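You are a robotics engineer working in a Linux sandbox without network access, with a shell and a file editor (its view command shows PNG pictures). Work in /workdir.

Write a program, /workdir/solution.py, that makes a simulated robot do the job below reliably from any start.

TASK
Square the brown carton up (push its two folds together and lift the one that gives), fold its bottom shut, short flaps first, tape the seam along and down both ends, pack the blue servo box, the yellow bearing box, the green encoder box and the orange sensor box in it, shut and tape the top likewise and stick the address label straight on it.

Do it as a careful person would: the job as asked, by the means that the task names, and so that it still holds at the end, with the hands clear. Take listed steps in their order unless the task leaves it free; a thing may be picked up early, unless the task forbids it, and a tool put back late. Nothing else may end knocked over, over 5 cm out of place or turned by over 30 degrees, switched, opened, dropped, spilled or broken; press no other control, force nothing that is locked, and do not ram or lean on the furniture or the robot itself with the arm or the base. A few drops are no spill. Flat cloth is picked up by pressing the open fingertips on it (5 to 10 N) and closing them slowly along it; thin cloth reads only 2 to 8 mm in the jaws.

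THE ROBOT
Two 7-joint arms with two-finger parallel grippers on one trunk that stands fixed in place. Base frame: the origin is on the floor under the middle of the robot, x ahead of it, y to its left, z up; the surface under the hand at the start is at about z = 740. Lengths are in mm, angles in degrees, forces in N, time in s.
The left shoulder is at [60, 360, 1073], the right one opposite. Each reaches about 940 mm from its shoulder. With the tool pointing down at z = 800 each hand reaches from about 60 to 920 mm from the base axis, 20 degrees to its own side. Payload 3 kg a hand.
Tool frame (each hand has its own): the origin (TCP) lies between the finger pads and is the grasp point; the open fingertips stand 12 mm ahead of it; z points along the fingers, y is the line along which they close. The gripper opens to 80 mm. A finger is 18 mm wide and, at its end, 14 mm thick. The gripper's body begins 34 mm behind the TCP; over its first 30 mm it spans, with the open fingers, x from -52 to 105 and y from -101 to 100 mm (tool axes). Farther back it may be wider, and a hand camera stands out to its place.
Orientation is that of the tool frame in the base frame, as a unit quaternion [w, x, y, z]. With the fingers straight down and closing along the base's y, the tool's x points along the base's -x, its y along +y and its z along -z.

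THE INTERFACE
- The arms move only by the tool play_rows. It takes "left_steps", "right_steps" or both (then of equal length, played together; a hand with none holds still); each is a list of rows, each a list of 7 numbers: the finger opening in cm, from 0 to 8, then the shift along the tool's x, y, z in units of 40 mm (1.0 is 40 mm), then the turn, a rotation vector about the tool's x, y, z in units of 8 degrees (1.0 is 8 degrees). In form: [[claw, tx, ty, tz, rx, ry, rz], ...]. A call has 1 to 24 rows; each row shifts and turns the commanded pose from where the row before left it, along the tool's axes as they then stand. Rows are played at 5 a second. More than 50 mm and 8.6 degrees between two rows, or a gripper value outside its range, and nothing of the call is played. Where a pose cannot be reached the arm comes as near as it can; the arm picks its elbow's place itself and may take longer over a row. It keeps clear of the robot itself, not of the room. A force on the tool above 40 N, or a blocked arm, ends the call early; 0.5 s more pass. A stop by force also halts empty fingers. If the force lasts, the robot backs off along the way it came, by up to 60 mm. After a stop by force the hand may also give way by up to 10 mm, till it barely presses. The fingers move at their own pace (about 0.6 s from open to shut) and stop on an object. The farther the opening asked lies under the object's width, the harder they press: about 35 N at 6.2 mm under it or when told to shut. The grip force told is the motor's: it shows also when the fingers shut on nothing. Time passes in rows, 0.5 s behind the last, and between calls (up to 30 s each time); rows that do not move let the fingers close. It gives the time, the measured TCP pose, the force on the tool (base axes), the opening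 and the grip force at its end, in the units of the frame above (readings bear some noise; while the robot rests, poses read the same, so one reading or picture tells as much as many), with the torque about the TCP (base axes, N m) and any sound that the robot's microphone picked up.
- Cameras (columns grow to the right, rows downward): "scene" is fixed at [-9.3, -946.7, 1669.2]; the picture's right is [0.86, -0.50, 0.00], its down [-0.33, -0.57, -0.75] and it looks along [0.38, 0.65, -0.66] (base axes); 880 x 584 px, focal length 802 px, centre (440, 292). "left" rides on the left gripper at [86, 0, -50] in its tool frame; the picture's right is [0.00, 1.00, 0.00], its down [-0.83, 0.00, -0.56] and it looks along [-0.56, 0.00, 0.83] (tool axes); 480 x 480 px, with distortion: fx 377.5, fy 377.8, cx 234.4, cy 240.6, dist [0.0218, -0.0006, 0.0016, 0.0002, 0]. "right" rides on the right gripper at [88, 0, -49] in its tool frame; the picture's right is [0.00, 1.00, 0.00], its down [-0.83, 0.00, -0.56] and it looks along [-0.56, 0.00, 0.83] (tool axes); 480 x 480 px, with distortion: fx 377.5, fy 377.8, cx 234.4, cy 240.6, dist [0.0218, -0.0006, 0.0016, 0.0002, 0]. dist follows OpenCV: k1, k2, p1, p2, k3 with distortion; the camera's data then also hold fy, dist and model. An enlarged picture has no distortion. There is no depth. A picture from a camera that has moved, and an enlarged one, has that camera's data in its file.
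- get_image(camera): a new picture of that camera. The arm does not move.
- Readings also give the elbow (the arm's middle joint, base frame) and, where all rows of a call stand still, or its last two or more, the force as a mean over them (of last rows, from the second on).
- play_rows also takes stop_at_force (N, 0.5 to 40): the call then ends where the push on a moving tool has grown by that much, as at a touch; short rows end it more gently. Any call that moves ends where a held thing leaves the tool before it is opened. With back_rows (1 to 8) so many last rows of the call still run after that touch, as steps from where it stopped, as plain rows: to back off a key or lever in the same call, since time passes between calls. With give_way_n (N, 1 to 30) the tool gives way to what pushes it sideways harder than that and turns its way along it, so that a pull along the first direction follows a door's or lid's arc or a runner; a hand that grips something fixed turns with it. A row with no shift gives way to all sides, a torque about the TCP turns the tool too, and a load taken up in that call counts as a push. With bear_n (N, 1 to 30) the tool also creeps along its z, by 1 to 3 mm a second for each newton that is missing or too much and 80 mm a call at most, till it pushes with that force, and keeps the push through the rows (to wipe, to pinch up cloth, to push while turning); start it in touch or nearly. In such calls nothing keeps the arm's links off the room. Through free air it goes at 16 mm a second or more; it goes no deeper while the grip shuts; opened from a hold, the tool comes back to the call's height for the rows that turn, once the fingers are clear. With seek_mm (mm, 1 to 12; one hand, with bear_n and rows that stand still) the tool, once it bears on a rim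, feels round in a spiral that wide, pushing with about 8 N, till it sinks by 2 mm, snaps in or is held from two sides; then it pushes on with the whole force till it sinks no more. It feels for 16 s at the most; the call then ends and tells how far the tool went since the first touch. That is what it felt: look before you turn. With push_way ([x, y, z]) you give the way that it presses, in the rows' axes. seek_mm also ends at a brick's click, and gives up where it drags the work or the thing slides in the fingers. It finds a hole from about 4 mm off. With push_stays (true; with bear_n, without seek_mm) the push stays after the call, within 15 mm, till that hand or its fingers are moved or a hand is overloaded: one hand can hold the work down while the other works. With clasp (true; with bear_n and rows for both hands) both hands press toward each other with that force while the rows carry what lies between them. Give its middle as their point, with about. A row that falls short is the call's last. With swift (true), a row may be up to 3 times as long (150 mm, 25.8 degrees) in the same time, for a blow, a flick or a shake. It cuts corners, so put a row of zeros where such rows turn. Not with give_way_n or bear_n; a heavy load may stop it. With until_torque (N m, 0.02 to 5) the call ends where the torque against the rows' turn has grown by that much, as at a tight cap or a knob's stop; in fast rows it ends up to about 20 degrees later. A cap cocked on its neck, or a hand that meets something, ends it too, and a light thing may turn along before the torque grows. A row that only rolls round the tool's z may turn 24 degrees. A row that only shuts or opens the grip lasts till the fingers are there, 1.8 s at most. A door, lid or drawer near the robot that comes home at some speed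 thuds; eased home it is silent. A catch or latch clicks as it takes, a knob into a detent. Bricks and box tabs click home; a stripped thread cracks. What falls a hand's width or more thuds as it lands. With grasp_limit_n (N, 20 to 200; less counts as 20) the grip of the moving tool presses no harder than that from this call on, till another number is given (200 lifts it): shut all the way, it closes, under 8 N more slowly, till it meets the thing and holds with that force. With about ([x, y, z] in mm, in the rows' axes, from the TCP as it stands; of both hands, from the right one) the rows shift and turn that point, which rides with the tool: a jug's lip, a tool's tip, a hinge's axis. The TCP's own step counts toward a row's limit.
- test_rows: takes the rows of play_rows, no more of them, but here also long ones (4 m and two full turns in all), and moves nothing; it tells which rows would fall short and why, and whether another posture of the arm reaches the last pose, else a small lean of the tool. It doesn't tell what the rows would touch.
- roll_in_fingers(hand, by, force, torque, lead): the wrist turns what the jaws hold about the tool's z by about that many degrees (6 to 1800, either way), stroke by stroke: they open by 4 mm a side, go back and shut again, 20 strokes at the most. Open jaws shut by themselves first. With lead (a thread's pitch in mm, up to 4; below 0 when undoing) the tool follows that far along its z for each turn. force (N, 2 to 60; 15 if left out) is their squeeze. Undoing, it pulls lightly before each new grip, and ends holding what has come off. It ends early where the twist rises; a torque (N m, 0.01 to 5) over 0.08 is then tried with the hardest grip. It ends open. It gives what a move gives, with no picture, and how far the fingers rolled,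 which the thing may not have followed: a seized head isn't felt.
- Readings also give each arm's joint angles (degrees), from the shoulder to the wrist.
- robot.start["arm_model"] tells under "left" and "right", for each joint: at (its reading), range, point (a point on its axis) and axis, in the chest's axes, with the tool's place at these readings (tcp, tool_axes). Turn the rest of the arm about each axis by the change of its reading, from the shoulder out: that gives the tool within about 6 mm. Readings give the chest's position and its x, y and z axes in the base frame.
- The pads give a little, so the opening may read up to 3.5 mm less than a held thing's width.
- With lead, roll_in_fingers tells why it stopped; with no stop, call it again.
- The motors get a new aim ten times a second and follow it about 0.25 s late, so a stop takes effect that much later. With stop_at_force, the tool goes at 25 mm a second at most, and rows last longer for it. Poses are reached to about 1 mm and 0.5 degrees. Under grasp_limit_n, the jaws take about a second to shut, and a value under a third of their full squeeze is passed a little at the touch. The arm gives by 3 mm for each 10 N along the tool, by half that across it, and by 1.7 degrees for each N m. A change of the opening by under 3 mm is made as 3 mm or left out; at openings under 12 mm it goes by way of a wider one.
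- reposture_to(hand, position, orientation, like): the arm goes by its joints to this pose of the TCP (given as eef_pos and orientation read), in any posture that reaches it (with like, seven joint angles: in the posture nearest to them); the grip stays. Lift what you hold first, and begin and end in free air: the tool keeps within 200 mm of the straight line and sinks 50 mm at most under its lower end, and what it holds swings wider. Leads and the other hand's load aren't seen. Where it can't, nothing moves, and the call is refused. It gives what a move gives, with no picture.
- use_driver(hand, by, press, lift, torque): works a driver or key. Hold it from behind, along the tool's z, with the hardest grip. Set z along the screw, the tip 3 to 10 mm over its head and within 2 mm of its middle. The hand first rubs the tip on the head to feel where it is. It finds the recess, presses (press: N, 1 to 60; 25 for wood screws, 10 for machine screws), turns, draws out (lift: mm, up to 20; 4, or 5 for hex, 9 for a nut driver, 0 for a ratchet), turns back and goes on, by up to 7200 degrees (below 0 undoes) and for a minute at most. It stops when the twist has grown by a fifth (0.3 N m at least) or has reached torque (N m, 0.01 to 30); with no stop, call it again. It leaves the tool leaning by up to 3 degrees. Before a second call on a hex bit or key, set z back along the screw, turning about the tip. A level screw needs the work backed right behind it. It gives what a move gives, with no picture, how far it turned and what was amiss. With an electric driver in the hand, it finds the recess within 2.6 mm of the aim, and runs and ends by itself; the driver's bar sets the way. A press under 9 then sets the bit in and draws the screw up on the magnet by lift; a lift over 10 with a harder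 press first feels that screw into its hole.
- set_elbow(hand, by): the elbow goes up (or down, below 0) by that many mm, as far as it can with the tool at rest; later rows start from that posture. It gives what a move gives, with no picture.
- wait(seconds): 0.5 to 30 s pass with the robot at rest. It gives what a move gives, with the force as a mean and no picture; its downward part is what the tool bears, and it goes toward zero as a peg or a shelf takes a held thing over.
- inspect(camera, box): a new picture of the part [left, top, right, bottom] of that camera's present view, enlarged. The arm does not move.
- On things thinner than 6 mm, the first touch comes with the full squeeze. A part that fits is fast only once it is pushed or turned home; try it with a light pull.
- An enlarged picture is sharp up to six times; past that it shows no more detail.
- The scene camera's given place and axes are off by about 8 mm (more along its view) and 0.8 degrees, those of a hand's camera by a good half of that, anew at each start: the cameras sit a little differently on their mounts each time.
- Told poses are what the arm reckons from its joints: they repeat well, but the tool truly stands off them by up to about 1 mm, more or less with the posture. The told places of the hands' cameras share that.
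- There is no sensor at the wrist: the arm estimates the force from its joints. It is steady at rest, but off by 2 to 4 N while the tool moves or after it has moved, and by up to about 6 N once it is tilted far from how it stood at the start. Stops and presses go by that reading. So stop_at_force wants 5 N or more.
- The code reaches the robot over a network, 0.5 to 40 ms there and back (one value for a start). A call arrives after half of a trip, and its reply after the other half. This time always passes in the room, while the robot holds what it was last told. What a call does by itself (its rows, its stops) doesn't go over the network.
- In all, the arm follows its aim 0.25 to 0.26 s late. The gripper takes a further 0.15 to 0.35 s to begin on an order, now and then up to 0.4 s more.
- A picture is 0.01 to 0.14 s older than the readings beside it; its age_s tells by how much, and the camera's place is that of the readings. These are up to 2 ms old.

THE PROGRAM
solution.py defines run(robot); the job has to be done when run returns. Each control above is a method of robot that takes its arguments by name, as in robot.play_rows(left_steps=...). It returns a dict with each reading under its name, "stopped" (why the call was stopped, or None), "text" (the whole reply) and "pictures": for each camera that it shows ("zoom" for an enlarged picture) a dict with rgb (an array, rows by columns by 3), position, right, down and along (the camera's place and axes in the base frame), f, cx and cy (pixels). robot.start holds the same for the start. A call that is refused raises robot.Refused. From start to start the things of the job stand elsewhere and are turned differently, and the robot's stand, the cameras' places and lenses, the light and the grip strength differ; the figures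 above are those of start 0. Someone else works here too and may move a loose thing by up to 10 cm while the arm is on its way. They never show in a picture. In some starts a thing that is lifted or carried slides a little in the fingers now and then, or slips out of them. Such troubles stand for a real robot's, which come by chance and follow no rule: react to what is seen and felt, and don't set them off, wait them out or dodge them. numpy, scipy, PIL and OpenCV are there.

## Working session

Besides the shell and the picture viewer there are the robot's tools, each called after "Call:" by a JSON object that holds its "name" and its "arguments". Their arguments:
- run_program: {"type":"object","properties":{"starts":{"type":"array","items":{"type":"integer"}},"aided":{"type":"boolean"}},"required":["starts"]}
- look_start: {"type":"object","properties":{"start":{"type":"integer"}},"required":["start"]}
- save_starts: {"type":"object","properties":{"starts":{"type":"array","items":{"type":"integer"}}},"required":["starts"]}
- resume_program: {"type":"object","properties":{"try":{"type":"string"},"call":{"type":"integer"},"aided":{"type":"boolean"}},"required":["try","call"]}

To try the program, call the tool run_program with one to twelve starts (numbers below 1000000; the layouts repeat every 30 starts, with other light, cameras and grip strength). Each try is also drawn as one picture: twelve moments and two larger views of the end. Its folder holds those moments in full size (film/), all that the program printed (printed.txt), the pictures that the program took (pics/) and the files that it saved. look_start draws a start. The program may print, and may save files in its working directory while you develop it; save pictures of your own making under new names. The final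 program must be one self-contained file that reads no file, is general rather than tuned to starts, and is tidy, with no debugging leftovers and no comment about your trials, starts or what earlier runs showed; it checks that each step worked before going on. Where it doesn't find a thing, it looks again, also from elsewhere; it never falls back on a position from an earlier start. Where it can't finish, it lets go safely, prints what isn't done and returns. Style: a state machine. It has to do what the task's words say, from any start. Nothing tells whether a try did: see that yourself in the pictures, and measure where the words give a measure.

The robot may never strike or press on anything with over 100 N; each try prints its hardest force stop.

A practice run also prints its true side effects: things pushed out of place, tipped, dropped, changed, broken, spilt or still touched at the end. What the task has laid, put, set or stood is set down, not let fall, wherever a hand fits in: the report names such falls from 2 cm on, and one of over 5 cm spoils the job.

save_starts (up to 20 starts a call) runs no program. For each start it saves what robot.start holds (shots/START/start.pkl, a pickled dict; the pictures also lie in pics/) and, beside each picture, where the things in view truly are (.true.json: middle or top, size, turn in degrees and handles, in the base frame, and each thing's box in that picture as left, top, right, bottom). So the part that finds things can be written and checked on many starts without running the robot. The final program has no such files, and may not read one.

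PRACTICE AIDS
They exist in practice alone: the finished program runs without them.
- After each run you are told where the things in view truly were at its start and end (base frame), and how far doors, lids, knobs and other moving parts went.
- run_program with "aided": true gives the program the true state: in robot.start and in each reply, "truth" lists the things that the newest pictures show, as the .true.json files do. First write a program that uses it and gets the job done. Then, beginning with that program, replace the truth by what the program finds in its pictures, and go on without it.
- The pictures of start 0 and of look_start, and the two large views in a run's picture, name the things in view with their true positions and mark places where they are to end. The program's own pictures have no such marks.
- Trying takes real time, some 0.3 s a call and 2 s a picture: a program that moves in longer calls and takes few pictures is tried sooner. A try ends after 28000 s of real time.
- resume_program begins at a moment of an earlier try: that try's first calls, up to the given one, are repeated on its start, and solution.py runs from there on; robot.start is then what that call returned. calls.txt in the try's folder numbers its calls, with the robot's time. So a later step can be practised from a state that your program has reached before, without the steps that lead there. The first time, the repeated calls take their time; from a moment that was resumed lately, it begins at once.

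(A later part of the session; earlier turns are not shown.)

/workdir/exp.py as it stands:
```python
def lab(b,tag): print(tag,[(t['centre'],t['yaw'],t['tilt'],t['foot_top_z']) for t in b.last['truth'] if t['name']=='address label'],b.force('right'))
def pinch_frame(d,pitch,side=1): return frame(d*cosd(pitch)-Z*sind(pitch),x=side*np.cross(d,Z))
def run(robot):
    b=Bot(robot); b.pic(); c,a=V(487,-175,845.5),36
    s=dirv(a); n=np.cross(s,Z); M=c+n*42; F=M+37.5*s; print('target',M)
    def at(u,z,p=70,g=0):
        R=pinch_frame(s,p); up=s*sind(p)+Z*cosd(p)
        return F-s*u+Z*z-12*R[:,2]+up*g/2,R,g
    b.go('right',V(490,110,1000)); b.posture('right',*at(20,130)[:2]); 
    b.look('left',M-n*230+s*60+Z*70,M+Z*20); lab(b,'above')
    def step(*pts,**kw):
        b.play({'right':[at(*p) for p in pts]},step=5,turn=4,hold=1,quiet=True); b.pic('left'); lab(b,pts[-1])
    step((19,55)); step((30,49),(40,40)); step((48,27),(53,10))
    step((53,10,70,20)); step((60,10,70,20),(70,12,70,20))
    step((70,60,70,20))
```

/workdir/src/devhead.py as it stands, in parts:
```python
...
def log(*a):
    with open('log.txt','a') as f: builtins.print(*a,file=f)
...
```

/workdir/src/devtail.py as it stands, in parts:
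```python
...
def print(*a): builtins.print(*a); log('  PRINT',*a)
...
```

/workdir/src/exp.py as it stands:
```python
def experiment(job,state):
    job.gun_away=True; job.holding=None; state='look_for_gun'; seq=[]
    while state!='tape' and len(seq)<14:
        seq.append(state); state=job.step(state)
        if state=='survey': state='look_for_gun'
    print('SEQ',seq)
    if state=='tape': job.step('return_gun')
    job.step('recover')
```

```bash
cd /workdir && cut -c1-150 runs/087_start45/log.txt | grep "== #\|PRINT\|GUN\|FALLEN\|CARTON\|TAPE\|flip_gun" | head -70
```

```text
== #15 look_for_gun t=240 call 104 cpu 1
  GUN v24 [ 371.5 -521.8  769. ] h-13.1 tilt 0 0.70 | true (array([ 371.3, -522.3,  769. ]), -13.0, 0)
== #16 take_gun t=248 call 109 cpu 3
  PRINT take_gun: stopped in row 9 (right hand): the held thing left the tool; the commanded pose is now the measured one
== #17 recover t=266 call 118 cpu 4
== #18 survey t=275 call 123 cpu 4
  CARTON v27 seen bottom up 437.0 -194.2 h37.5 s90 [93, 93, 52, 52] 0.67 | true bottom up 436.5 -194.0 h37.5 s90 [90, 91, 51, 52] | 4s
== #19 look_for_gun t=284 call 127 cpu 9
  GUN v29 None  | true (array([ 476.5, -340.8,  767. ]), -67.0, 176)
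  FALLEN v29 [ 510.2 -327.8  761.8] h-68.3 tilt 3 [ 0.1  0.  -1. ] 0.55 | true ([[507.0, -323.0, 761.0]], -67.0, 176)
  GUN v31 None  | true (array([ 476.5, -340.8,  767. ]), -67.0, 176)
  FALLEN v31 [ 510.3 -327.6  762.4] h-68.5 tilt 3 [ 0.1  0.  -1. ] 0.58 | true ([[507.0, -323.0, 761.0]], -67.0, 176)
== #20 drag_gun t=315 call 140 cpu 28
== #21 survey t=346 call 152 cpu 29
  CARTON v34 seen bottom up 437.0 -194.2 h37.5 s90 [89, 90, 52, 52] 0.68 | true bottom up 436.5 -194.0 h37.5 s90 [90, 91, 51, 52] | 4s
== #22 look_for_gun t=353 call 156 cpu 34
  GUN v36 None  | true (array([ 467.9, -578.6,  767. ]), -38.0, 176)
  FALLEN v36 [ 489.7 -551.3  758.3] h-38.9 tilt 4 [ 0.1  0.  -1. ] 0.64 | true ([[485.0, -548.0, 761.0]], -38.0, 176)
  GUN v38 None  | true (array([ 467.9, -578.6,  767. ]), -38.0, 176)
  FALLEN v38 [ 490.2 -551.2  760.5] h-39.4 tilt 3 [ 0.1 -0.  -1. ] 0.60 | true ([[485.0, -548.0, 761.0]], -38.0, 176)
== #23 flip_gun t=387 call 169 cpu 55
418.0 flip_gun:1239 r [ 606 -646 1100] e [ 0.3 -0.5  0.1] F [-2.6  2.7 -0.5] op 21.8 q [-22, 8, -5, 105, 0, 62, -168]
427.1 flip_gun:1240 r [ 655 -687 1063] e [ 0.   0.5 -0.3] F [-1.4  1.4 -1.9] op 22.1 q [11, 15, -43, 125, -14, -3, 27]
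437.2 flip_gun:1241 r [ 455 -523  768] e [-0.4  0.3  0.1] F [-1.4  1.4  3. ] op 21.8 q [5, 23, -20, 147, 35, 13, -8]
438.4 flip_gun:1242 Gr [ 455 -523  768] e [ 0.   0.1 -0.9] F [-1.2  0.7  2.4] op 44.1 gf 0.0 q [4, 24, -20, 147, 35, 13, -9]
== #24 survey t=442 call 184 cpu 56
  CARTON v41 seen bottom up 437.0 -194.2 h37.6 s90 [90, 90, 52, 52] 0.68 | true bottom up 436.5 -194.0 h37.5 s90 [90, 91, 51, 52] | 4s
== #25 look_for_gun t=450 call 188 cpu 61
  GUN v43 [ 494.6 -553.2  769. ] h-39.2 tilt 0 0.67 | true (array([ 493.6, -555.2,  769. ]), -39.0, 0)
  GUN v45 [ 493.6 -554.1  769. ] h-39.3 tilt 0 0.77 | true (array([ 493.6, -555.2,  769. ]), -39.0, 0)
== #26 drag_gun t=475 call 201 cpu 65
== #27 survey t=497 call 212 cpu 66
  CARTON v48 seen bottom up 436.6 -194.2 h37.6 s90 [89, 90, 52, 52] 0.69 | true bottom up 436.5 -194.0 h37.5 s90 [90, 91, 51, 52] | 4s
== #28 look_for_gun t=503 call 216 cpu 70
  GUN v50 [ 372.1 -521.6  769. ] h-13.0 tilt 0 0.72 | true (array([ 372.3, -522.3,  769. ]), -13.0, 0)
  GUN v52 [ 372.6 -521.9  769. ] h-13.1 tilt 0 0.72 | true (array([ 372.3, -522.3,  769. ]), -13.0, 0)
== #29 take_gun t=528 call 229 cpu 75
== #30 tape t=546 call 238 cpu 76
== #31 return_gun t=608 call 263 cpu 77
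== #32 survey t=620 call 268 cpu 77
  CARTON v55 seen bottom up 438.5 -193.3 h38.1 s90 [90, 90, 90, 90] 0.63 | true bottom up 438.0 -193.0 h38.1 s90 [91, 91, 90, 90] | 2s
== #33 check_tape t=630 call 272 cpu 79
  TAPE v56 #####################
  TAPE v56 ########
  TAPE v57 #####################
  TAPE v57 ########
== #34 survey t=637 call 279 cpu 79
  CARTON v59 seen bottom up 438.5 -193.3 h38.1 s90 [90, 90, 90, 90] 0.63 | true bottom up 438.0 -193.0 h38.1 s90 [91, 91, 90, 90] | 2s
== #35 swing t=642 call 284 cpu 81
```

```bash
cd /workdir && python3 - <<'E'
import glob,re,numpy as np
np.set_printoptions(precision=1,suppress=True,linewidth=200)
rows=[]
for f in sorted(glob.glob('runs/06[0456]*/log.txt')+glob.glob('runs/07[24]*/log.txt')):
    L=open(f).read().split('\n'); G=[]
    slip=any('left the tool' in l and 'take_gun' in l for l in L)
    anyslip=any('left the tool' in l for l in L)
    for l in L:
        m=re.match(r'  GUN v\d+ \[(.*?)\] h(\S+)',l)
        if m: G.append([float(x) for x in m[1].split()][:2]+[float(m[2])])
    if len(G)>=2 and not slip:
        d=np.array(G[-1])-G[0]; rows.append((np.hypot(*d[:2]),f[5:16],d,anyslip))
rows.sort(key=lambda r:-r[0]); print(len(rows)); [print(r[1:]) for r in rows[:8]]
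print(np.percentile([r[0] for r in rows],[50,90]))
# force of the right hand at the tape waypoints
from collections import defaultdict
D=defaultdict(list)
for f in sorted(glob.glob('runs/07[24]*/log.txt')):
    k=0
    for l in open(f):
        if l.startswith('== #'): k=0
        m=re.match(r'\S+ roll:\d+ r .*F \[(.*?)\]',l)
        if m: k+=1; D[k].append((np.linalg.norm([float(x) for x in m[1].split()]),f[5:16]))
for k,v in D.items(): print(k,len(v),np.percentile([x[0] for x in v],[0,10,50,90,100]),min(v)[1],max(v)[1])
E
```

```text
55
('074_start52', array([ 0. , -3.3,  0.4]), False)
('072_start43', array([ 2.9, -1.3, -0.2]), True)
('064_start17', array([-2.7,  0.2,  0.1]), False)
('065_start2/', array([ 2. , -1.7,  0.7]), False)
('060_start12', array([ 2. , -1.6,  0.4]), False)
('065_start29', array([ 0.2,  2.5, -0.1]), False)
('066_start3/', array([ 2. , -1.4,  0.5]), True)
('074_start56', array([ 0.4, -2.4,  0.7]), False)
[1.5 2.5]
1 40 [ 1.8  3.4  5.2  8.  11.3] 072_start37 072_start39
2 40 [ 5.2  6.   8.6 10.7 15.3] 074_start55 072_start39
3 40 [ 2.8  6.1  8.4 11.1 15.1] 072_start37 072_start39
4 40 [ 2.   3.3  6.4  9.2 11.3] 074_start52 072_start35
5 40 [ 1.8  4.3  6.5  9.2 10.7] 074_start52 074_start56
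6 40 [ 0.6  3.1  4.5  6.8 10.3] 072_start34 072_start35
7 40 [ 1.8  3.2  5.3  7.9 12.1] 072_start37 072_start39
8 40 [ 4.8  6.5 11.3 14.6 19.4] 072_start41 074_start55
9 40 [ 2.9  4.2  6.2  8.7 11.9] 074_start46 072_start39
10 40 [ 3.8  4.4  5.9  8.7 11.1] 072_start41 072_start39
```

```bash
cd /workdir && ls && cat mk.sh && wc src/*.py && ls runs | tail -5
```

```text
__pycache__
base0.py
cal
cal_old
cam.py
cl.py
cs.py
cs2.py
cv.py
cz.py
dev.py
dry.py
dry_extra.py
dryrun.py
ec.py
ecs.py
ends.py
es.py
exp.py
f.png
fr1.py
fr2.py
g1.py
g2.py
k1.py
k10.py
k2.py
k3.py
k4.py
k5.py
k6.py
k7.py
k8.py
k9.py
kin.py
last.sh
lay.py
layouts.pkl
lc.sh
lg.sh
lim.py
lm.sh
ls.sh
m.png
m0.png
m1.png
m2.png
m3.png
mk.sh
mont.py
off.py
old
pics
rs.py
runs
sf_new.pkl
shots
solution.py
sq.py
src
st.py
start0
t1.py
t10.py
t11.py
t12.py
t13.py
t14.py
t15.py
t16.py
t17.py
t18.py
t19.py
t2.py
t20.py
t21.py
t3.py
t4.py
t5.py
t6.py
t7.py
t8.py
t9.py
tab.py
tab.txt
tab2.py
tab3.py
#!/bin/bash
# mk.sh exp : core+sight+job+dev overlay+experiment ; mk.sh dev : full job with logging ; mk.sh final
cd /workdir/src; touch sight.py job.py devtail.py
case "$1" in
 final) cat core.py sight.py job.py > ../solution.py;;
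 dev) cat core.py sight.py job.py devhead.py devtail.py > ../solution.py;;
 *) cat core.py sight.py job.py devhead.py devtail.py exp.py > ../solution.py;;
esac
python3 -m py_compile ../solution.py
  249  1215  9801 src/core.py
   52   181  2625 src/devhead.py
  104   475  6464 src/devtail.py
    8    20   326 src/exp.py
  740  4837 39647 src/job.py
  486  3264 24847 src/sight.py
 1639  9992 83710 total
083_start46
084_start15
085_start6
086_start15
087_start45
```

```bash
cd /workdir && sed -n 1,420p src/job.py
```

```text
# ---------------------------------------------------------------- the job

FLAT_STATION = (440, -214, -90)    # places for the carton where both arms have room: x, y and heading
BOTTOM_STATION = (440, -213, 90)
TAPE_STATION = (440, -200, 40)
TURN_STATION = (424, -206, 0)
PACK_STATION = (440, -205, 0)
SPARE_STATION = (440, -310, 0)
GUN_STATION = (490, -550, -40)     # likewise for the handle of a gun that has fallen over
PARK = {"left": (vec(400, 560, 1120), down(0)), "right": (vec(430, -520, 1120), down(0))}
GUN_GRIP = (vec(52.5, 0, 0), tilted(-X, -10))    # the hand's pose in the gun's axes
BOX_TILT, BOX_DEPTH = 35, 4                      # so held, a box goes to the carton's floor with the hand clear of the walls
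SHUT = 85                                        # a short flap that rests higher would jam the long ones
LABEL_SIDE = -53                                 # from the seam to the label's middle


class Job:
    """A state machine. Each state is a method that names the next one; "survey" checks on the carton between the steps."""

    TRIES = 12

    def __init__(self, robot):
        self.arms = Arms(robot)
        self.lenses = {hand: () for hand in HANDS}
        self.carton = self.last_seen = Carton("lying", *FLAT_STATION, shear=2)
        self.taped = []
        self.packed = {}
        self.blocked = []
        self.holding, self.gun_away = None, False
        self.label = self.gun = self.gun_home = self.box = None

    def run(self, state="calibrate"):
        visits = Counter()
        while state != "done":
            visits[state, len(self.taped), len(self.packed)] += state != "survey"
            if visits[state, len(self.taped), len(self.packed)] > self.TRIES:
                print(f"Gave up at '{state}'. Not done: {self.undone()}.")
                break
            state = self.step(state)
        for _ in range(self.TRIES):
            state = self.step("recover")
            if state in ("return_gun", "return_box"):
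                self.step(state)
            elif self.step("withdraw") == "done":
                break

    def step(self, state):
        try:
            return getattr(self, state)()
        except Trouble as trouble:
            print(f"{state}: {trouble}")
            if "left the tool" in str(trouble):
                self.holding = None
            return "recover"

    def undone(self):
        steps = ["shutting and taping the bottom"] * ("bottom up" not in self.taped)
        steps += [f"packing the {name} box" for name in BOX_SIZES if name not in self.packed]
        steps += ["shutting and taping the top"] * ("upright" not in self.taped)
        return ", ".join(steps + ["the label"])

    def recover(self):
        """Lifts the hands clear. A thing that is still in the fingers is dealt with first."""
        self.arms.wait(1.5)
        if self.holding != "label" and self.arms.opening("right") < 10:
            self.holding = None
        for hand in sorted(HANDS, key=lambda hand: -self.arms.aim[hand][0][2]):
            if hand == "right" and self.holding:
                self.arms.rise(hand, min(self.arms.aim[hand][0][2] + 110, 1150) if self.holding == "gun" else 1040)
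            else:
                self.arms.grip(hand, self.arms.opening(hand) + 12)
                self.arms.rise(hand, 1040, back=15)
                self.arms.settle(hand, PARK[hand])
        return {"gun": "return_gun", "box": "return_box", "label": "stick_label", None: "survey"}[self.holding]

    def withdraw(self):
        for hand in HANDS:
            self.arms.settle(hand, PARK[hand])
        return "done"

    # ------------------------------------------------------------ looking

    def view(self, hand):
        return View(self.arms.picture(hand), *self.lenses[hand])

    def aim_camera(self, hand, eye, target, yaw=None):
        pose = looking(eye, target, yaw)
        self.arms.settle(hand, pose)
        self.arms.go(hand, (*pose, 80), rest=1 if self.arms.jaws[hand] > 60 else 5)

    def look(self, hand, eye, target, yaw=None):
        self.aim_camera(hand, eye, target, yaw)
        return self.view(hand)

    def look_closely(self, thing):
        """Makes sure that a thing is still under the right hand. Someone may have moved it while the arm was on its way."""
        outlines = [Outlines(self.view("right"))]
        here, around = (evidence(outlines, best_solid(outlines, [thing], swing, reach, least=-1).shape())[1]
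                        for swing, reach in ((4, 9), (9, 45)))
        if here < max(LIKELY, around - 0.2):
            raise Trouble("it is no longer where it was seen")

    def calibrate(self):
        """Finds how the hands' cameras sit and what colour cast they have, and where the label's feeder stands."""
        self.arms.both(lambda hand: (at_height(self.arms.aim[hand][0] - X * 30, 1100), down(0)), [()])
        self.arms.both(PARK.get, [()])
        spot, views = vec(440, 120, 770), []
        for hand in HANDS:
            s = SIGN[hand]
            for eye, yaw in ((vec(400, 120, 1120), 0), (vec(470, 120 + s * 110, 1080), -80 * s),
                             (vec(290, 120 + s * 40, 1030), -10 * s), (vec(470, 120 - s * 60, 1150), 70 * s)):
                self.arms.go(hand, looking(eye, spot, yaw), rest=1)
                views.append((hand, self.view(hand)))
            self.arms.go(hand, PARK[hand])
        mounts, agreeing = mount_errors(views, FEEDER_TOP)
        self.lenses = {hand: (mounts[hand], colour_gains([v for h, v in views if h == hand])) for hand in HANDS}
        self.label = find_label([view for _, view in views[::2]], at_height(spot, FEEDER_TOP), 300)
        return "survey" if agreeing > 15 and self.label else "calibrate"

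    def see_carton(self):
        """Looks at the carton from both sides; if need be again from elsewhere, and for it in any stance."""
        guesses = [self.carton] + [self.last_seen] * (self.last_seen != self.carton)
        for ahead, aside, up in ((-70, 290, 0), (60, 260, 90), (-130, 230, 120)):
            middle = self.carton.centre
            eye = at_height(middle, max(1160, middle[2] + 350) + up)
            for hand in sorted(HANDS, key=lambda hand: SIGN[hand] * (self.arms.aim[hand][0] - middle)[1]):
                self.aim_camera(hand, eye + vec(ahead, aside, 0) * SIGN[hand], middle)
            seen = find_carton([self.view(hand) for hand in HANDS], guesses)
            if seen:
                self.carton = self.last_seen = seen
                return seen
            guesses = [replace(self.carton, stance="lying", heading=-90, shear=shear) for shear in (2, 30, 60, 90)]
            guesses += [replace(self.carton, stance=stance, heading=heading, shear=90)
                        for stance in ("bottom up", "on end", "upright") for heading in (0, 60, 120)]
        raise Trouble("the carton is not to be seen")

    def survey(self):
        """Looks at the carton, and names the step that it needs next."""
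        carton = self.see_carton()
        short, long = min(carton.flaps[:2]), carton.flaps[2:]
        if carton.stance == "lying":
            if carton.shear > 83:
                return "stand_bottom_up"
            return "square" if carton.shear > 8 or carton.near(FLAT_STATION, 12, 5) else "slide_flat"
        if carton.stance in self.taped and self.gun_away:
            return "look_for_gun"
        if carton.stance == "upright" and "upright" in self.taped:
            return "check_label"
        if carton.stance == "on end" or carton.stance in self.taped:
            return "swing" if carton.stance == "bottom up" and not carton.near(TURN_STATION, 30, 10) else "stand_upright"
        if carton.stance == "upright" and len(self.packed) < len(BOX_SIZES):
            return "count_boxes" if max(long) < -42 else "spread_long_flaps"
        if min(long) > 36:
            return "check_tape" if min(long) > 80 else self.before_taping()
        if carton.stance == "bottom up" and short < SHUT:
            return "fold_both_short_flaps"
        if abs(carton.flaps[3 if carton.stance == "bottom up" else 0]) < 10 and not carton.near(TAPE_STATION, 12, 4):
            return "steer"
        return "fold_short_flap" if short < SHUT else "fold_long_flaps"

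    def before_taping(self):
        return "look_for_gun" if self.carton.near(TAPE_STATION, 22, 8) else "swing"

    # ------------------------------------------------------------ squaring up

    def slide_flat(self):
        """Drags the flat carton under the fingertips of both hands to where both hands have room."""
        def pressing(hand, done, lift=0):
            now = self.carton.toward(FLAT_STATION, done)
            ahead, left, up = (-120, 0, 6.5) if hand == "left" else (120, 35, 9.5)
            point = at_height(now.point(ahead, left, 0), TABLE + up + lift)
            return (*placed(point, tilted(way(now.heading) * -SIGN[hand], 6), TIP_FAR_EDGE), 0)

        self.arms.both(pressing, [(0, 200), (0, 45)])
        self.arms.both(pressing, [(0, 12)], step=15)
        self.arms.both(pressing, [(0,)], step=2.5)
        self.arms.both(pressing, [(done,) for done in np.linspace(0, 1, 7)], step=10, turn=3, rest=1)
        self.arms.both(pressing, [(1, 100)])
        self.carton = self.carton.toward(FLAT_STATION)
        return "survey"

    def square(self):
        """Squeezes the folds till the right one lifts, and bends the walls past square so that they stay.

        The left fingertips have to slide just over the table, so they feel for it first.
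        """
        arms, carton, u = self.arms, self.carton, way(self.carton.heading)

        def travel(shear):
            """The left fingers' lean and travel, and the left fold's: the hand's body nudges the rising wall."""
            lean, slide = np.interp(shear, [50, 75], [0, 14]), np.interp(shear, [20, 70], [0, 95])
            nudge = max(43 * cosd(lean) - z * sind(lean) - (z * cosd(lean) + 43 * sind(lean)) * cosd(shear) / sind(shear)
                        for z in (69, 107))
            return lean, slide, slide + max(nudge, 0)

        first, table = max(carton.shear, 2), TABLE
        origin = at_height(carton.centre, 0) - u * (110 + 80 * cosd(first) + travel(first)[2])

        def pushing(hand, shear, gap=0, lift=0):
            lean, slide, fold = travel(shear)
            squeeze = 0 if gap else np.interp(shear, [8, 20, 40], [19, 10, 5])
            if hand == "left":
                point = origin + u * (slide + 0.6 * squeeze - gap) + Z * (table + 2.5 + 20 * sind(lean) + lift)
                return (*placed(point, tilted(-u, gap - lean), TIP_FAR_EDGE), 60)
            point = origin + u * (220 + fold + 160 * cosd(shear) - 0.4 * squeeze + gap)
            point += Z * (TABLE + 6.4 + 160 * sind(shear) + lift)
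            return (*placed(point, tilted(u, np.interp(shear, [30, 90], [8, 48])), vec(-9, 0, 2)), 60)

        arms.settle("right", pushing("right", first, 8, 250), [-30, 0, 30, 150, 60, 40, -120])
        arms.both(pushing, [(first, 8, 70)])
        arms.both(pushing, [(first, 8, 12), (first, 7, 5)], step=15)
        if first < 20:
            arms.go("left", pushing("left", first, 7, -5.5), step=2, rest=1)
            p, r = arms.pose("left")
            table = min((p + r @ TIP_FAR_EDGE)[2], TABLE + 3)
        arms.both(pushing, [(first, 5)], step=6, rest=1)
        arms.trim()
        arms.both(pushing, [(first,)], step=10, rest=1)
        if first < 20:
            arms.both(pushing, [(s,) for s in (4, 6, 8, 12, 20) if s > first], step=10, turn=4, rest=1)
            if sum(np.linalg.norm(arms.pose(hand)[0] - arms.aim[hand][0]) for hand in HANDS) > 13:
                arms.both(pushing, [(12,), (first,), (first, 8)], step=10)
                raise Trouble("the fold did not give")
        arms.both(pushing, [(s,) for s in (30, 40, 50, 60, 70, 80, 90, 97) if s > first], step=10, turn=4, rest=1)
        p, r = arms.aim["left"]
        arms.go("left", (p - u * 30 + Z * 10, r), (p - u * 90 + Z * 170, r), (vec(450, 130, 1050), r))
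        p, r = arms.aim["right"]

        def arc(shear):
            return p + 160 * (u * (cosd(shear) - cosd(101)) + Z * (sind(shear) - sind(101))), r

        arms.go("right", *map(arc, (110, 120, 128, 134, 137)), step=12, rest=2)
        arms.wait(8)
        arms.go("right", *map(arc, (128, 120, 110, 100, 93)), step=12, rest=1)
        arms.shift("right", u * 15 + Z * 60)
        x, y, _ = origin + u * (110 + travel(97)[2])
        self.carton = replace(carton, x=x, y=y, shear=90)
        return "survey"

    # ------------------------------------------------------------ moving the carton

    def clasp_and_turn(self, goal, axes, contact, turn, hands, height):
        """Takes the carton between the fingertips of both hands, lifts it, turns it and sets it down.

        axes: the heading from the right hand to the left one, at the start and at the end.
        contact: how far ahead of the carton's middle and above it the fingertips press.
        turn: about the line between the hands; above 0, the top goes away from the robot.
        hands: half their distance, their tilts, their roll at the start and their opening.
        height: that of the carton's middle, by how much of the turn is done.
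        """
        arms, start = self.arms, self.carton
        half, tilts, roll, opening = hands

        def clasping(hand, done, z, gap=0):
            axis = way(axes[0] + (axes[1] - axes[0]) * done)
            inward, swing, tilt = -SIGN[hand] * axis, rot(axis, turn * done), tilts[HANDS.index(hand)]
            middle = at_height(start.centre + (goal.centre - start.centre) * done, z)
            middle += swing @ (np.cross(axis, Z) * contact[0] + Z * contact[1])
            r = swing @ rot(axis, roll) @ frame(inward * cosd(tilt) - Z * sind(tilt), Z)
            return (*placed(middle - inward * (half + gap), r, TIP_CAMERA_EDGE), opening)

        z0, z1 = start.centre[2], goal.centre[2]
        for hand in HANDS:
            like = [15, 5, 20, 135, 115, 70, roll + 20] if hand == "left" else [-20, 10, -10, 130, 60, 110, roll + 20]
            arms.settle(hand, clasping(hand, 0, z0 + 190, 50), like)
        arms.both(clasping, [(0, z0 + 60, 25), (0, z0, 14)])
        arms.both(clasping, [(0, z0)], step=6, rest=2)
        self.carton = goal
        try:
            arms.both(clasping, [(done, height(done)) for done in np.linspace(0, 1, 13)], step=10, turn=3)
        except Trouble:
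            arms.both(lambda hand: (arms.aim[hand][0] - Z * 45, arms.aim[hand][1]), [()], step=3, stop_at_force=5)
            raise
        arms.both(clasping, [(1, z1)], step=5, rest=2)
        arms.both(clasping, [(1, z1, 11)], step=5, rest=1)
        arms.both(clasping, [(1, z1 + 40, 13), (1, z1 + 150, 60)])

    def stand_bottom_up(self):
        self.clasp_and_turn(Carton("bottom up", *BOTTOM_STATION), (self.carton.heading + 180, 90), (-22, 48), 90,
                            (109.5, (0, 0), -15, 26), lambda done: np.interp(done, [0, 0.08, 0.92, 1], [853, 910, 910, 900]))
        return "survey"

    def stand_upright(self):
        """Turns the carton over in two quarter turns, by way of its end."""
        axes = (self.carton.heading + 90, 90)
        if self.carton.stance == "bottom up":
            self.clasp_and_turn(Carton("on end", *TURN_STATION).moved(-8, 0, 0), axes, (8, 15), -90, (78.5, (8, 0), 65, 50),
                                lambda done: TABLE + 12 + 131 * cosd(90 * done) + 114 * sind(90 * done))
        else:
            self.clasp_and_turn(Carton("upright", *PACK_STATION), axes, (35, 25), -90, (78.5, (10, 10), 70, 30),
                                lambda done: TABLE + 12 + 114 * cosd(90 * done) + 53 * sind(90 * done))
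        return "survey"

    def swing(self):
        """Slides the shut carton round between the fingertips of both hands, to where it is taped or turned over."""
        station = TURN_STATION if self.carton.stance in self.taped else TAPE_STATION

        def clasping(hand, done, gap=0, lift=0):
            now = self.carton.toward(station, done)
            point = now.point(0, SIGN[hand] * (SIDE - 0.5 + gap), LID - 22 + lift)
            return (*placed(point, tilted(way(now.heading + 90) * SIGN[hand], -22), TIP_FAR_EDGE), 70)

        self.arms.both(clasping, [(0, 18, 100), (0, 15, 20)])
        self.arms.both(clasping, [(0, 11), (0,)], step=6)
        self.arms.both(clasping, [(done,) for done in np.linspace(0, 1, 9)], step=9, turn=3, rest=1)
        self.arms.both(clasping, [(1, 15), (1, 23, 100)], step=15)
        self.carton = self.carton.toward(station)
        return "survey"

    def steer(self, station=TAPE_STATION):
        """Slides the carton by a flap that still stands straight."""
        side, radius, rim = (-90, SIDE, LONG_HINGE + 81) if self.carton.stance == "bottom up" else (0, END, SHORT_HINGE + 80)

        def pinching(done, lift=0):
            now = self.carton.toward(station, done)
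            return now.centre + way(now.heading + side) * radius + Z * (rim - 14 + lift), down(now.heading + side + 90)

        self.arms.go("right", (*pinching(0, 60), 50))
        self.arms.go("right", pinching(0), step=20)
        self.arms.grip("right", 0)
        self.arms.go("right", *map(pinching, np.linspace(0, 1, 8)), step=9, turn=3, rest=2)
        self.arms.grip("right", 50)
        self.arms.shift("right", Z * 70)
        self.carton = self.carton.toward(station)
        return "survey"

    def make_room(self):
        """Takes the carton away from a box that has come to lie under its flap."""
        return self.steer(SPARE_STATION)

    # ------------------------------------------------------------ flaps

    def fold_both_short_flaps(self):
        """Bends the short flaps well past shut, so that they spring back no further than that.

        The empty carton would slide from one hand, so both push, each with its inner finger.
        """
        carton = self.carton

        def pushing(hand, inward, up):
            return carton.point(SIGN[hand] * (164 - inward), 0, SHORT_HINGE + 12 + up), down(carton.heading - 90), 80

        self.arms.both(pushing, [(-30, 120), (-15, 50)])
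        self.arms.both(pushing, [(10, 48), (28, 30), (34, 4), (32, -14), (27, -30)], step=10, rest=1)
        self.arms.wait(6)
        self.arms.both(pushing, [(28, -10), (25, 10), (10, 30), (-10, 50)], step=10)
        self.arms.both(pushing, [(-20, 110)])
        self.carton = carton.with_flap(0, 88).with_flap(1, 88)
        return "survey"

    def fold_short_flap(self):
        """The same for one short flap of the packed carton."""
        carton, r = self.carton, tilted(way(self.carton.heading + 90), 10)
        which = 0 if carton.flaps[0] < SHUT else 1

        def pushing(inward, up):
            return (*placed(carton.point((1, -1)[which] * (END - inward), 0, SHORT_HINGE + up), r, TIP_FAR_EDGE), 0)

        self.arms.settle("right", PARK["right"])
        self.arms.go("left", pushing(-35, 140), pushing(-25, 72))
        path = [(-14, 72), (5, 70), (28, 58), (46, 32), (54, 4), (52, -15), (38, -38)]
        self.arms.go("left", *[pushing(*point) for point in path], step=10, rest=1)
        self.arms.wait(5)
        self.arms.go("left", *[pushing(*point) for point in ((49, -24), (56, -8), (58, 10))], step=12)
        self.arms.go("left", pushing(58, 140))
        self.carton = carton.with_flap(which, 88)
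        return "survey"

    def fold_long_flaps(self):
        """Presses both long flaps shut for a while; they spring back about half way."""
        carton, lean = self.carton, 22

        def pushing(hand, radius, angle, gap=2, back=0):
            out = way(carton.heading + 90) * SIGN[hand]

            def ray(a):
                return Z * cosd(a) - out * sind(a)

            reach = ray(angle) * radius if angle >= -lean else ray(angle) * 81 - ray(-lean) * (81 - radius)
            point = carton.point(0, SIDE * SIGN[hand], LONG_HINGE) + reach + gap * ray(angle - 90) + back * ray(-lean)
            return (*placed(point, tilted(out, -lean), TIP_FAR_EDGE if angle < 68 else TIP_CAMERA_EDGE), 70)

        first = min(carton.flaps[2:]) - 16
        self.arms.both(pushing, [(62, first, 2, 100)])
        self.arms.both(pushing, [(62, first)], step=20)
        angles = [a for a in (-55, -40, -22, 0, 15, 30, 45, 60, 75) if a > first + 6]
        self.arms.both(pushing, [(np.interp(a, [0, 60, 75], [62, 48, 34]), a) for a in angles], step=10)
        self.arms.both(pushing, [(30, 90), (30, 90, -4)], step=3, rest=1)
        self.arms.wait(4)
        self.arms.both(pushing, [(35, 70), (50, 45), (60, 20, 10), (60, 0, 20, 80)], step=15)
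        self.carton = replace(carton, flaps=(88, 88, 50, 50))
        return "survey"

    def spread_long_flaps(self):
        """Bends the long flaps outward, which makes room for a hand in the carton."""
        carton = self.carton

        def pushing(hand, radius, angle, gap=1.5):
            out = way(carton.heading + 90) * SIGN[hand]
            point = carton.point(0, SIGN[hand] * (SIDE + radius * sind(angle) - gap * cosd(angle)),
                                 LONG_HINGE + radius * cosd(angle) + gap * sind(angle))
            return (*placed(point, tilted(out, -15), TIP_CAMERA_EDGE if angle < 50 else TIP_FAR_EDGE), 70)

        self.arms.both(pushing, [(140, 0, 16), (60, 0, 16)])
        self.arms.both(pushing, [(60, angle) for angle in (0, 15, 30, 45, 60, 75, 92)], step=10, rest=1)
        self.arms.wait(3)
        self.arms.both(pushing, [(60, 65), (60, 40), (70, 20, 10), (130, 0, 0)], step=15)
        self.carton = replace(carton, flaps=(0, 0, -52, -52))
        return "survey"

    # ------------------------------------------------------------ taping

    @staticmethod
    def at_gun(gun, pitch=0, lift=0):
        """The hand's pose on a gun that is tipped up on its nose by pitch."""
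        nose, axes = gun.centre + gun.axes @ GUN_NOSE + Z * lift, gun.axes @ rot(Y, pitch)
        return nose + axes @ (GUN_GRIP[0] - GUN_NOSE), axes @ GUN_GRIP[1]

    def see_gun(self, spot):
```

```bash
cd /workdir && sed -n 420,745p src/job.py
```

```text
    def see_gun(self, spot):
        """Looks at a spot with the hand turned both ways, which cancels what is left of the camera's error."""
        views = [self.look("right", spot - way(yaw) * 60 + Z * 370, spot, yaw) for yaw in (100, -80)]
        return find_gun(views) or (find_fallen_gun(views) if self.gun_away else None)

    def look_for_gun(self):
        """Names what the gun needs next. After slipping out of the fingers it may lie anywhere, on any side."""
        spots = (vec(435, -535, 770), vec(435, -430, 770), vec(520, -640, 770))
        gun = next(filter(None, map(self.see_gun, spots)), None)
        if gun and self.gun_away:
            gun = self.see_gun(at_height(gun.centre + gun.axes[:, 0] * 88, 770))
        if gun is None:
            raise Trouble("the tape gun is not to be seen")
        self.gun, up = gun, round(gun.axes[2, 2])
        if up > 0:
            return "drag_gun" if self.gun_away and not gun.near(self.gun_home.station, 45, 20) else "take_gun"
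        return "flip_gun" if up < 0 and gun.near(GUN_STATION, 30, 15) else "drag_gun"

    def grip_gun(self, pose, width, like=None, limit=200):
        arms, (p, r) = self.arms, pose
        arms.settle("right", (p + Z * 220, r), like)
        arms.go("right", (p + Z * 50, r), rest=1)
        self.look_closely(self.gun)
        arms.go("right", (p + Z * 40, r, width + 21))
        if arms.go("right", pose, step=5, stop_at_force=10):
            raise Trouble("something is in the way of the fingers")
        if abs(arms.grip("right", 0, limit) - width) > 3 + width / 20:
            raise Trouble("the fingers missed the gun")

    def take_gun(self):
        """Tips the gun up on its nose before lifting it: held flat, it would droop in the jaws."""
        gun = self.gun
        self.grip_gun(self.at_gun(gun), 21, [-45, 0, 35, 150, 60, 40, -70])
        self.holding, self.gun_away, self.gun_home = "gun", True, self.gun_home or gun
        self.arms.go("right", *[self.at_gun(gun, pitch) for pitch in range(5, 61, 5)], step=20)
        self.arms.go("right", self.at_gun(gun, 60, 200), step=20)
        return "return_gun" if self.carton.stance in self.taped else "tape"

    def return_gun(self):
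        gun = self.gun_home
        self.arms.go("right", self.at_gun(gun, 60, 220), self.at_gun(gun, 60, 20), step=30)
        self.arms.go("right", self.at_gun(gun, 60, 1), step=8)
        self.arms.go("right", *[self.at_gun(gun, pitch, 1) for pitch in (*range(55, 0, -5), 2, 0)], step=20, rest=1)
        self.arms.grip("right", 42)
        self.holding, self.gun_away = None, False
        self.arms.go("right", self.at_gun(gun, 10, 10), self.at_gun(gun, 30, 180))
        return "survey"

    def drag_gun(self):
        """Drags the gun home, or, if it has fallen over, to where there is room. From its edge it is leaned onto its plate."""
        arms, gun, up = self.arms, self.gun, round(self.gun.axes[2, 2])
        station = self.gun_home.station if up > 0 else GUN_STATION
        handle, plate, roll = (vec(52, 0, 0), 6, 21), (vec(60, 12, -27), 0, 55), (GUN_HUB * (1, 1, 0) - Z * 2, 44, 54)
        point, above, width = {1: handle, -1: plate, 0: roll}[up]

        def dragging(done):
            now = gun.toward(station, done)
            return now.centre + now.axes @ point + Z * above, down(now.heading)

        self.grip_gun(dragging(0), width)
        arms.go("right", *map(dragging, np.linspace(0, 1, 9)), step=12, turn=4, rest=1)
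        if up == 0:
            (p, r), over = dragging(1), -gun.toward(station).axes[:, 2]
            edge = at_height(p + over * 25, TABLE + 1)
            leans = [rot(np.cross(Z, over), angle) for angle in range(9, 46, 9)]
            arms.go("right", *[(edge + lean @ (p - edge), lean @ r) for lean in leans], turn=4.5, rest=1)
        arms.grip("right", 80)
        arms.shift("right", -70 * arms.aim["right"][1][:, 2], step=10)
        arms.rise("right", 980)
        return "survey"

    def flip_gun(self):
        """Lifts the upturned gun by its butt till it hangs from the fingers, and lays it down the other way round."""
        arms, gun, butt = self.arms, self.gun, vec(-45, 0, -3)
        laid = replace(gun, centre=at_height(gun.centre, TABLE + 29), axes=rot(Z, gun.heading))

        def raised(lying, pitch, lift):
            nose = lying.centre + lying.axes @ GUN_NOSE
            return nose + rot(way(lying.heading + 90), pitch) @ lying.axes @ (butt - GUN_NOSE) + Z * lift

        def hand(turn, tilt):
            return tilted(way(gun.heading + turn), tilt)

        self.grip_gun((raised(gun, 0, 0), hand(0, 5)), 21, limit=25)
        arms.go("right", *[(raised(gun, pitch, pitch / 3), hand(0, 5)) for pitch in range(10, 81, 10)], step=15)
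        arms.go("right", *[(raised(laid, 80, 35), r) for r in (hand(-90, 5), hand(-180, 5), hand(-180, -48))], step=15, turn=6)
        arms.go("right", *[(raised(laid, pitch, 2), hand(-180, -0.6 * pitch)) for pitch in range(80, -1, -10)], step=12, rest=1)
        arms.grip("right", 44)
        arms.rise("right", 980)
        return "survey"

    def tape(self):
        """Rolls the tape up the far end, along the seam and down the near end, while the left hand holds the flaps."""
        arms, carton, lid = self.arms, self.carton, self.carton.point(0, 0, LID)
        toward, left = -way(carton.heading), way(carton.heading + 90)

        def rolling(along, up, lean, aside=0):
            shaft = -Z * cosd(lean) - toward * sind(lean)
            axes = frame(-left, shaft)
            return lid + toward * along + Z * up - left * aside + axes @ (GUN_GRIP[0] - ROLLER), axes @ GUN_GRIP[1]

        def roll(*path, step=6):
            arms.go("right", *[rolling(*point) for point in path], step=step, turn=4, rest=1)

        clear = rolling(-140, 110, 10, 130)
        arms.go("right", clear)
        arms.settle("right", clear, [-35, 30, 36, 95, 57, 100, 55])
        hold, r = lid + toward * 92 + Z * 12, tilted(toward, -8)
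        arms.settle("left", (hold + Z * 150 + left * 60, r), [55, 25, -15, 105, 10, 55, 80])
        arms.go("left", (hold + Z * 110, r, 56), (hold + Z * 65, r))
        arms.go("left", (hold - Z * 6, r), step=10, rest=2)
        arms.go("right", rolling(-140, 70, 10), rolling(-138, 20, 10))
        roll((-132, -50, 10), step=15)
        roll((-114, -50, 10))
        roll((-110, -5, 10))
        roll((-113, 3, 12), (-113, 9, 17), (-111, 12.5, 21), (-106, 12, 23), (-104, 8.5, 23), (-95, 8, 23))
        arms.shift("left", Z * 30, step=10)
        hold, r = lid + left * 63, tilted(left, -32)
        arms.go("left", (hold + Z * 60 + left * 40, r, 40), placed(hold + Z * 15, r, TIP_CAMERA_EDGE))
        arms.go("left", placed(hold - Z * 8, r, TIP_CAMERA_EDGE), step=6, rest=2)
        roll((-70, 7.5, 25), (-25, 7, 32), step=8)
        arms.settle("right", arms.aim["right"], [-5, 0, -3, 138, 57, 105, 0])
        roll((0, 6.5, 35), (60, 6, 45), (106, 4, 56), step=8)
        roll((114, 5, 64), (120, 3, 72), (125, 0, 78), (131, -3, 82), (132, -10, 82))
        roll((126, -12, 82), (121, -13, 82), (119, -52, 80))
        roll((135, -50, 75))
        arms.shift("left", Z * 25, step=15)
        arms.go("left", (hold + Z * 150 + left * 60, tilted(left, 5)))
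        roll((140, -45, 50), (150, -40, 35), (160, 0, 25), (160, 40, 20), (160, 80, 10))
        self.carton = replace(carton, flaps=TAPED_DOWN)
        return "return_gun"

    def check_tape(self):
        """The tape has to lie all along the seam and well down both ends."""
        carton, seam, tails = self.carton, [], []
        for hand, end in SIGN.items():
            view = self.look(hand, carton.point(215 * end, 110 * end, 290), carton.point(90 * end, 0, 40))
            seam.append(taped_places(view, carton, [(ahead, LID) for ahead in range(-100, 101, 10)]))
            tails.append(taped_places(view, carton, [(end * (END + 3), LID - below) for below in range(12, 41, 4)]))
        if not (np.any(seam, axis=0).all() and np.all(tails)):
            print("check_tape: the tape falls short")
            return self.before_taping()
        self.taped.append(carton.stance)
        return "survey"

    # ------------------------------------------------------------ packing

    def see_boxes(self, spot):
        """Looks at a spot from three sides. Notes the boxes that lie in the carton, and gives the others."""
        self.arms.settle("left", PARK["left"])
        outlines = [Outlines(self.look("right", spot + offset, spot, 0))
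                    for offset in (vec(-100, -35, 310), vec(0, -150, 310), vec(80, -65, 330))]
        seen = {name: find_box(outlines, name) for name in BOX_SIZES if name not in self.packed}
        self.packed.update({name: box for name, box in seen.items() if box and self.carton.holds(box)})
        return {name: box for name, box in seen.items() if box and name not in self.packed}

    def count_boxes(self):
        if self.box:
            self.see_boxes(self.carton.centre)
        return "pick_box" if len(self.packed) < len(BOX_SIZES) else "survey"

    @staticmethod
    def at_box(box, side, lift=0):
        return at_height(box.centre, box.top - BOX_DEPTH + lift), tilted(way(side), BOX_TILT)

    def find_boxes(self):
        """The boxes that are still to be packed. Where they have strayed, they are looked at again from close by."""
        for spot in (vec(390, 135, 770), vec(400, -30, 770), vec(370, 280, 770), vec(540, 0, 770), vec(430, -420, 770)):
            boxes = self.see_boxes(spot)
            if boxes:
                middle = np.mean([box.centre for box in boxes.values()], axis=0)
                return boxes if np.linalg.norm(middle - spot) < 105 else self.see_boxes(middle) or boxes
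        return {}

    def grips(self, boxes):
        """The ways to take one of the boxes, the best first: the box, the camera's side, the width in the jaws,
        and the room between the hand and the carton."""
        feeder = Solid(at_height(self.label.centre + self.label.axes[:, 0] * 34, TABLE), self.label.axes, vec(145, 120, 152), [])
        carton = Solid(self.carton.centre, rot(Z, self.carton.heading), vec(228, 296, 256), [])
        shoulder = self.arms.chest + self.arms.model["left"]["point"][1]
        ranked = []
        for order, box in enumerate(boxes.values()):
            obstacles = [carton, feeder] + [other for other in boxes.values() if other is not box]
            for across, turn in itertools.product(np.argsort(abs(box.axes[2]))[:2], (90, -90)):
                side, width = wrap(heading_of(box.axes[:, across]) + turn + 90) - 90, box.size[across]
                p, r = self.at_box(box, side)
                hand, wrist = p + hand_outline(width + 22) @ r.T, p - 245 * r[:, 2]
                rooms = [obstacle.distance(hand).min() for obstacle in obstacles] + [math.dist(wrist[:2], shoulder[:2]) - 205]
                failed = sum(np.linalg.norm(centre - box.centre) < 10 and abs(side - old) < 30 for centre, old in self.blocked)
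                if -200 < side < 20:
                    ranked.append(((failed, -min(*rooms, 3), order, abs(side)), (box, side, width, rooms[0])))
        return [grip for _, grip in sorted(ranked, key=lambda each: each[0])]

    def pick_box(self):
        arms, boxes = self.arms, self.find_boxes()
        box, side, width, room = self.grips(boxes)[0] if boxes else (None, 0, 0, 0)
        if room <= 0 and not self.carton.near(SPARE_STATION, 30, 20):
            return "make_room"
        if box is None:
            raise Trouble("no further box is to be seen")
        self.blocked.append((box.centre, side))
        arms.settle("right", self.at_box(box, side, 200))
        arms.go("right", self.at_box(box, side, 60), rest=1)
        self.look_closely(box)
        arms.go("right", (*self.at_box(box, side, 35), width + 22))
        arms.go("right", self.at_box(box, side), step=4, stop_at_force=9)
        if arms.pose("right")[0][2] > box.top + 2:
            raise Trouble("something is in the way of the fingers")
        if abs(arms.grip("right", 0, limit=25) - width) > 5:
            raise Trouble("the fingers missed the box")
        self.blocked.pop()
        self.holding, self.box = "box", (box, side, width)
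        arms.go("right", self.at_box(box, side, 60), step=15)
        arms.go("right", self.at_box(box, side, 210), step=30)
        return "stow_box"

    def set_box_down(self, pose):
        """Lowers the box till it is felt to stand, about at this pose of the hand, and lets go."""
        arms, (p, r) = self.arms, pose
        if abs(arms.opening("right") - self.box[2]) > 5:
            raise Trouble("the box has slipped")
        if not arms.go("right", (p + Z * 14, r), step=10, stop_at_force=10):
            arms.go("right", (p - Z * 14, r), step=3, stop_at_force=7)
        if arms.pose("right")[0][2] > p[2] + 16:
            raise Trouble("something is in the way of the box")
        arms.grip("right", self.box[2] + 12)
        self.holding = None
        arms.go("right", (at_height(p, 990), r), step=15)

    def stow_box(self):
        """The hand is nearly as wide as the carton is long, so the boxes go into two stacks across its middle."""
        carton, (box, side, _) = self.carton, self.box

        def floor(column):
            spot = carton.point(0, 39 * column, 0)
            under = [each.top for each in self.packed.values() if each.distance(at_height(spot, each.centre[2])) < 22]
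            return max(under, default=TABLE + 7.5)

        column = min((-1, 1), key=floor)
        start, spot = self.arms.aim["right"][0], carton.point(0, 39 * column, 0)
        swing = carton.heading - 180 - 90 * column - side
        self.arms.go("right", *[(at_height(start + (spot - start) * done, 990), tilted(way(side + swing * done), BOX_TILT))
                                for done in np.linspace(0, 1, 7)], step=30)
        clear_of_flap = [25, -15, -5, 153, 52, 42, 69] if column > 0 else [-8, -9, 35, 143, -27, 65, -47]
        self.arms.settle("right", self.arms.aim["right"], clear_of_flap)
        height = 2 * (box.top - box.centre[2])
        self.set_box_down((at_height(spot, floor(column) + height - BOX_DEPTH), self.arms.aim["right"][1]))
        return "survey"

    def return_box(self):
        box, side, _ = self.box
        self.arms.settle("right", self.at_box(box, side, 230))
        self.set_box_down(self.at_box(box, side))
        return "survey"

    # ------------------------------------------------------------ the label

    @staticmethod
    def at_label(tip, ahead, pitch):
        """The pose whose fingertips are at tip, one over the other, pointing ahead and pitched down."""
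        return placed(tip, frame(ahead * cosd(pitch) - Z * sind(pitch), np.cross(ahead, Z)), TIP)

    def take_label(self):
        """Pinches the end of the label that stands out over its feeder, and peels it off."""
        arms, spot = self.arms, self.label.centre
        arms.settle("left", PARK["left"])
        eyes = (vec(-40, -110, 300), vec(-100, -20, 265))
        label = find_label([self.look("right", spot + eye, spot, 0) for eye in eyes], spot, 130)
        if label is None:
            raise Trouble("the label is not to be seen")
        ahead = way(label.heading)
        p, r = self.at_label(label.centre - ahead * 19 + Z * 9, ahead, 42)
        back = -r[:, 2]
        arms.go("right", (vec(450, -50, 1080), down(90)), (p + back * 60 + Z * 100, r, 56), (p + back * 40, r))
        arms.go("right", (p, r), step=10, rest=1)
        arms.grip("right", 0)
        self.holding = "label"
        arms.go("right", (p + back * 10 + Z * 15, r), (p + back * 25 + Z * 40, r), (p + back * 40 + Z * 60, r), step=5)
        arms.go("right", (at_height(p + back * 40, 1000), r), rest=1)
        if find_label([self.view("right")], label.centre, 25):
            self.holding = None
            raise Trouble("the label is still on its feeder")
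        return "stick_label"

    def stick_label(self):
        """Lays the label lengthwise on a long flap, its free end first, and presses it on."""
        arms, carton = self.arms, self.carton

        def laying(behind, up):
            return self.at_label(carton.point(behind - 35, LABEL_SIDE, LID + up), -way(carton.heading), 70)

        arms.go("right", laying(10, 160))
        arms.settle("right", laying(10, 160))
        arms.go("right", laying(10, 75), step=20)
        path = ((13, 66), (26, 57), (36, 50), (44, 41), (49, 30), (52, 16))
        arms.go("right", *[laying(*point) for point in path], step=5, rest=1)
        arms.grip("right", 14)
        self.holding = None
        arms.go("right", laying(60, 13), laying(72, 15), laying(72, 60), step=4)
        middle, r = carton.point(0, LABEL_SIDE, LID + 12), down(carton.heading - 90)
        for opening in (0, 26, 50):
            arms.go("right", (middle + Z * 12, r, opening), step=20, rest=3)
            arms.go("right", (middle - Z * 8, r), step=2, stop_at_force=8)
            arms.go("right", (middle + Z * 12, r), step=12)
        arms.shift("right", Z * 120)
        return "survey"

    def check_label(self):
        carton = self.carton
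        spot = carton.point(0, LABEL_SIDE, LID)
        eyes = (vec(-80, -40, 300), vec(10, -130, 300))
        label = find_label([self.look("right", spot + eye, spot, 0) for eye in eyes], spot, 70)
        if label is None:
            return "take_label"
        askew = abs(wrap(label.heading - carton.heading, 180))
        print("The carton is packed, taped and labelled." if askew < 6 else f"Not done: the label is {askew:.0f} degrees askew.")
        return "done"


def run(robot):
    Job(robot).run()
```

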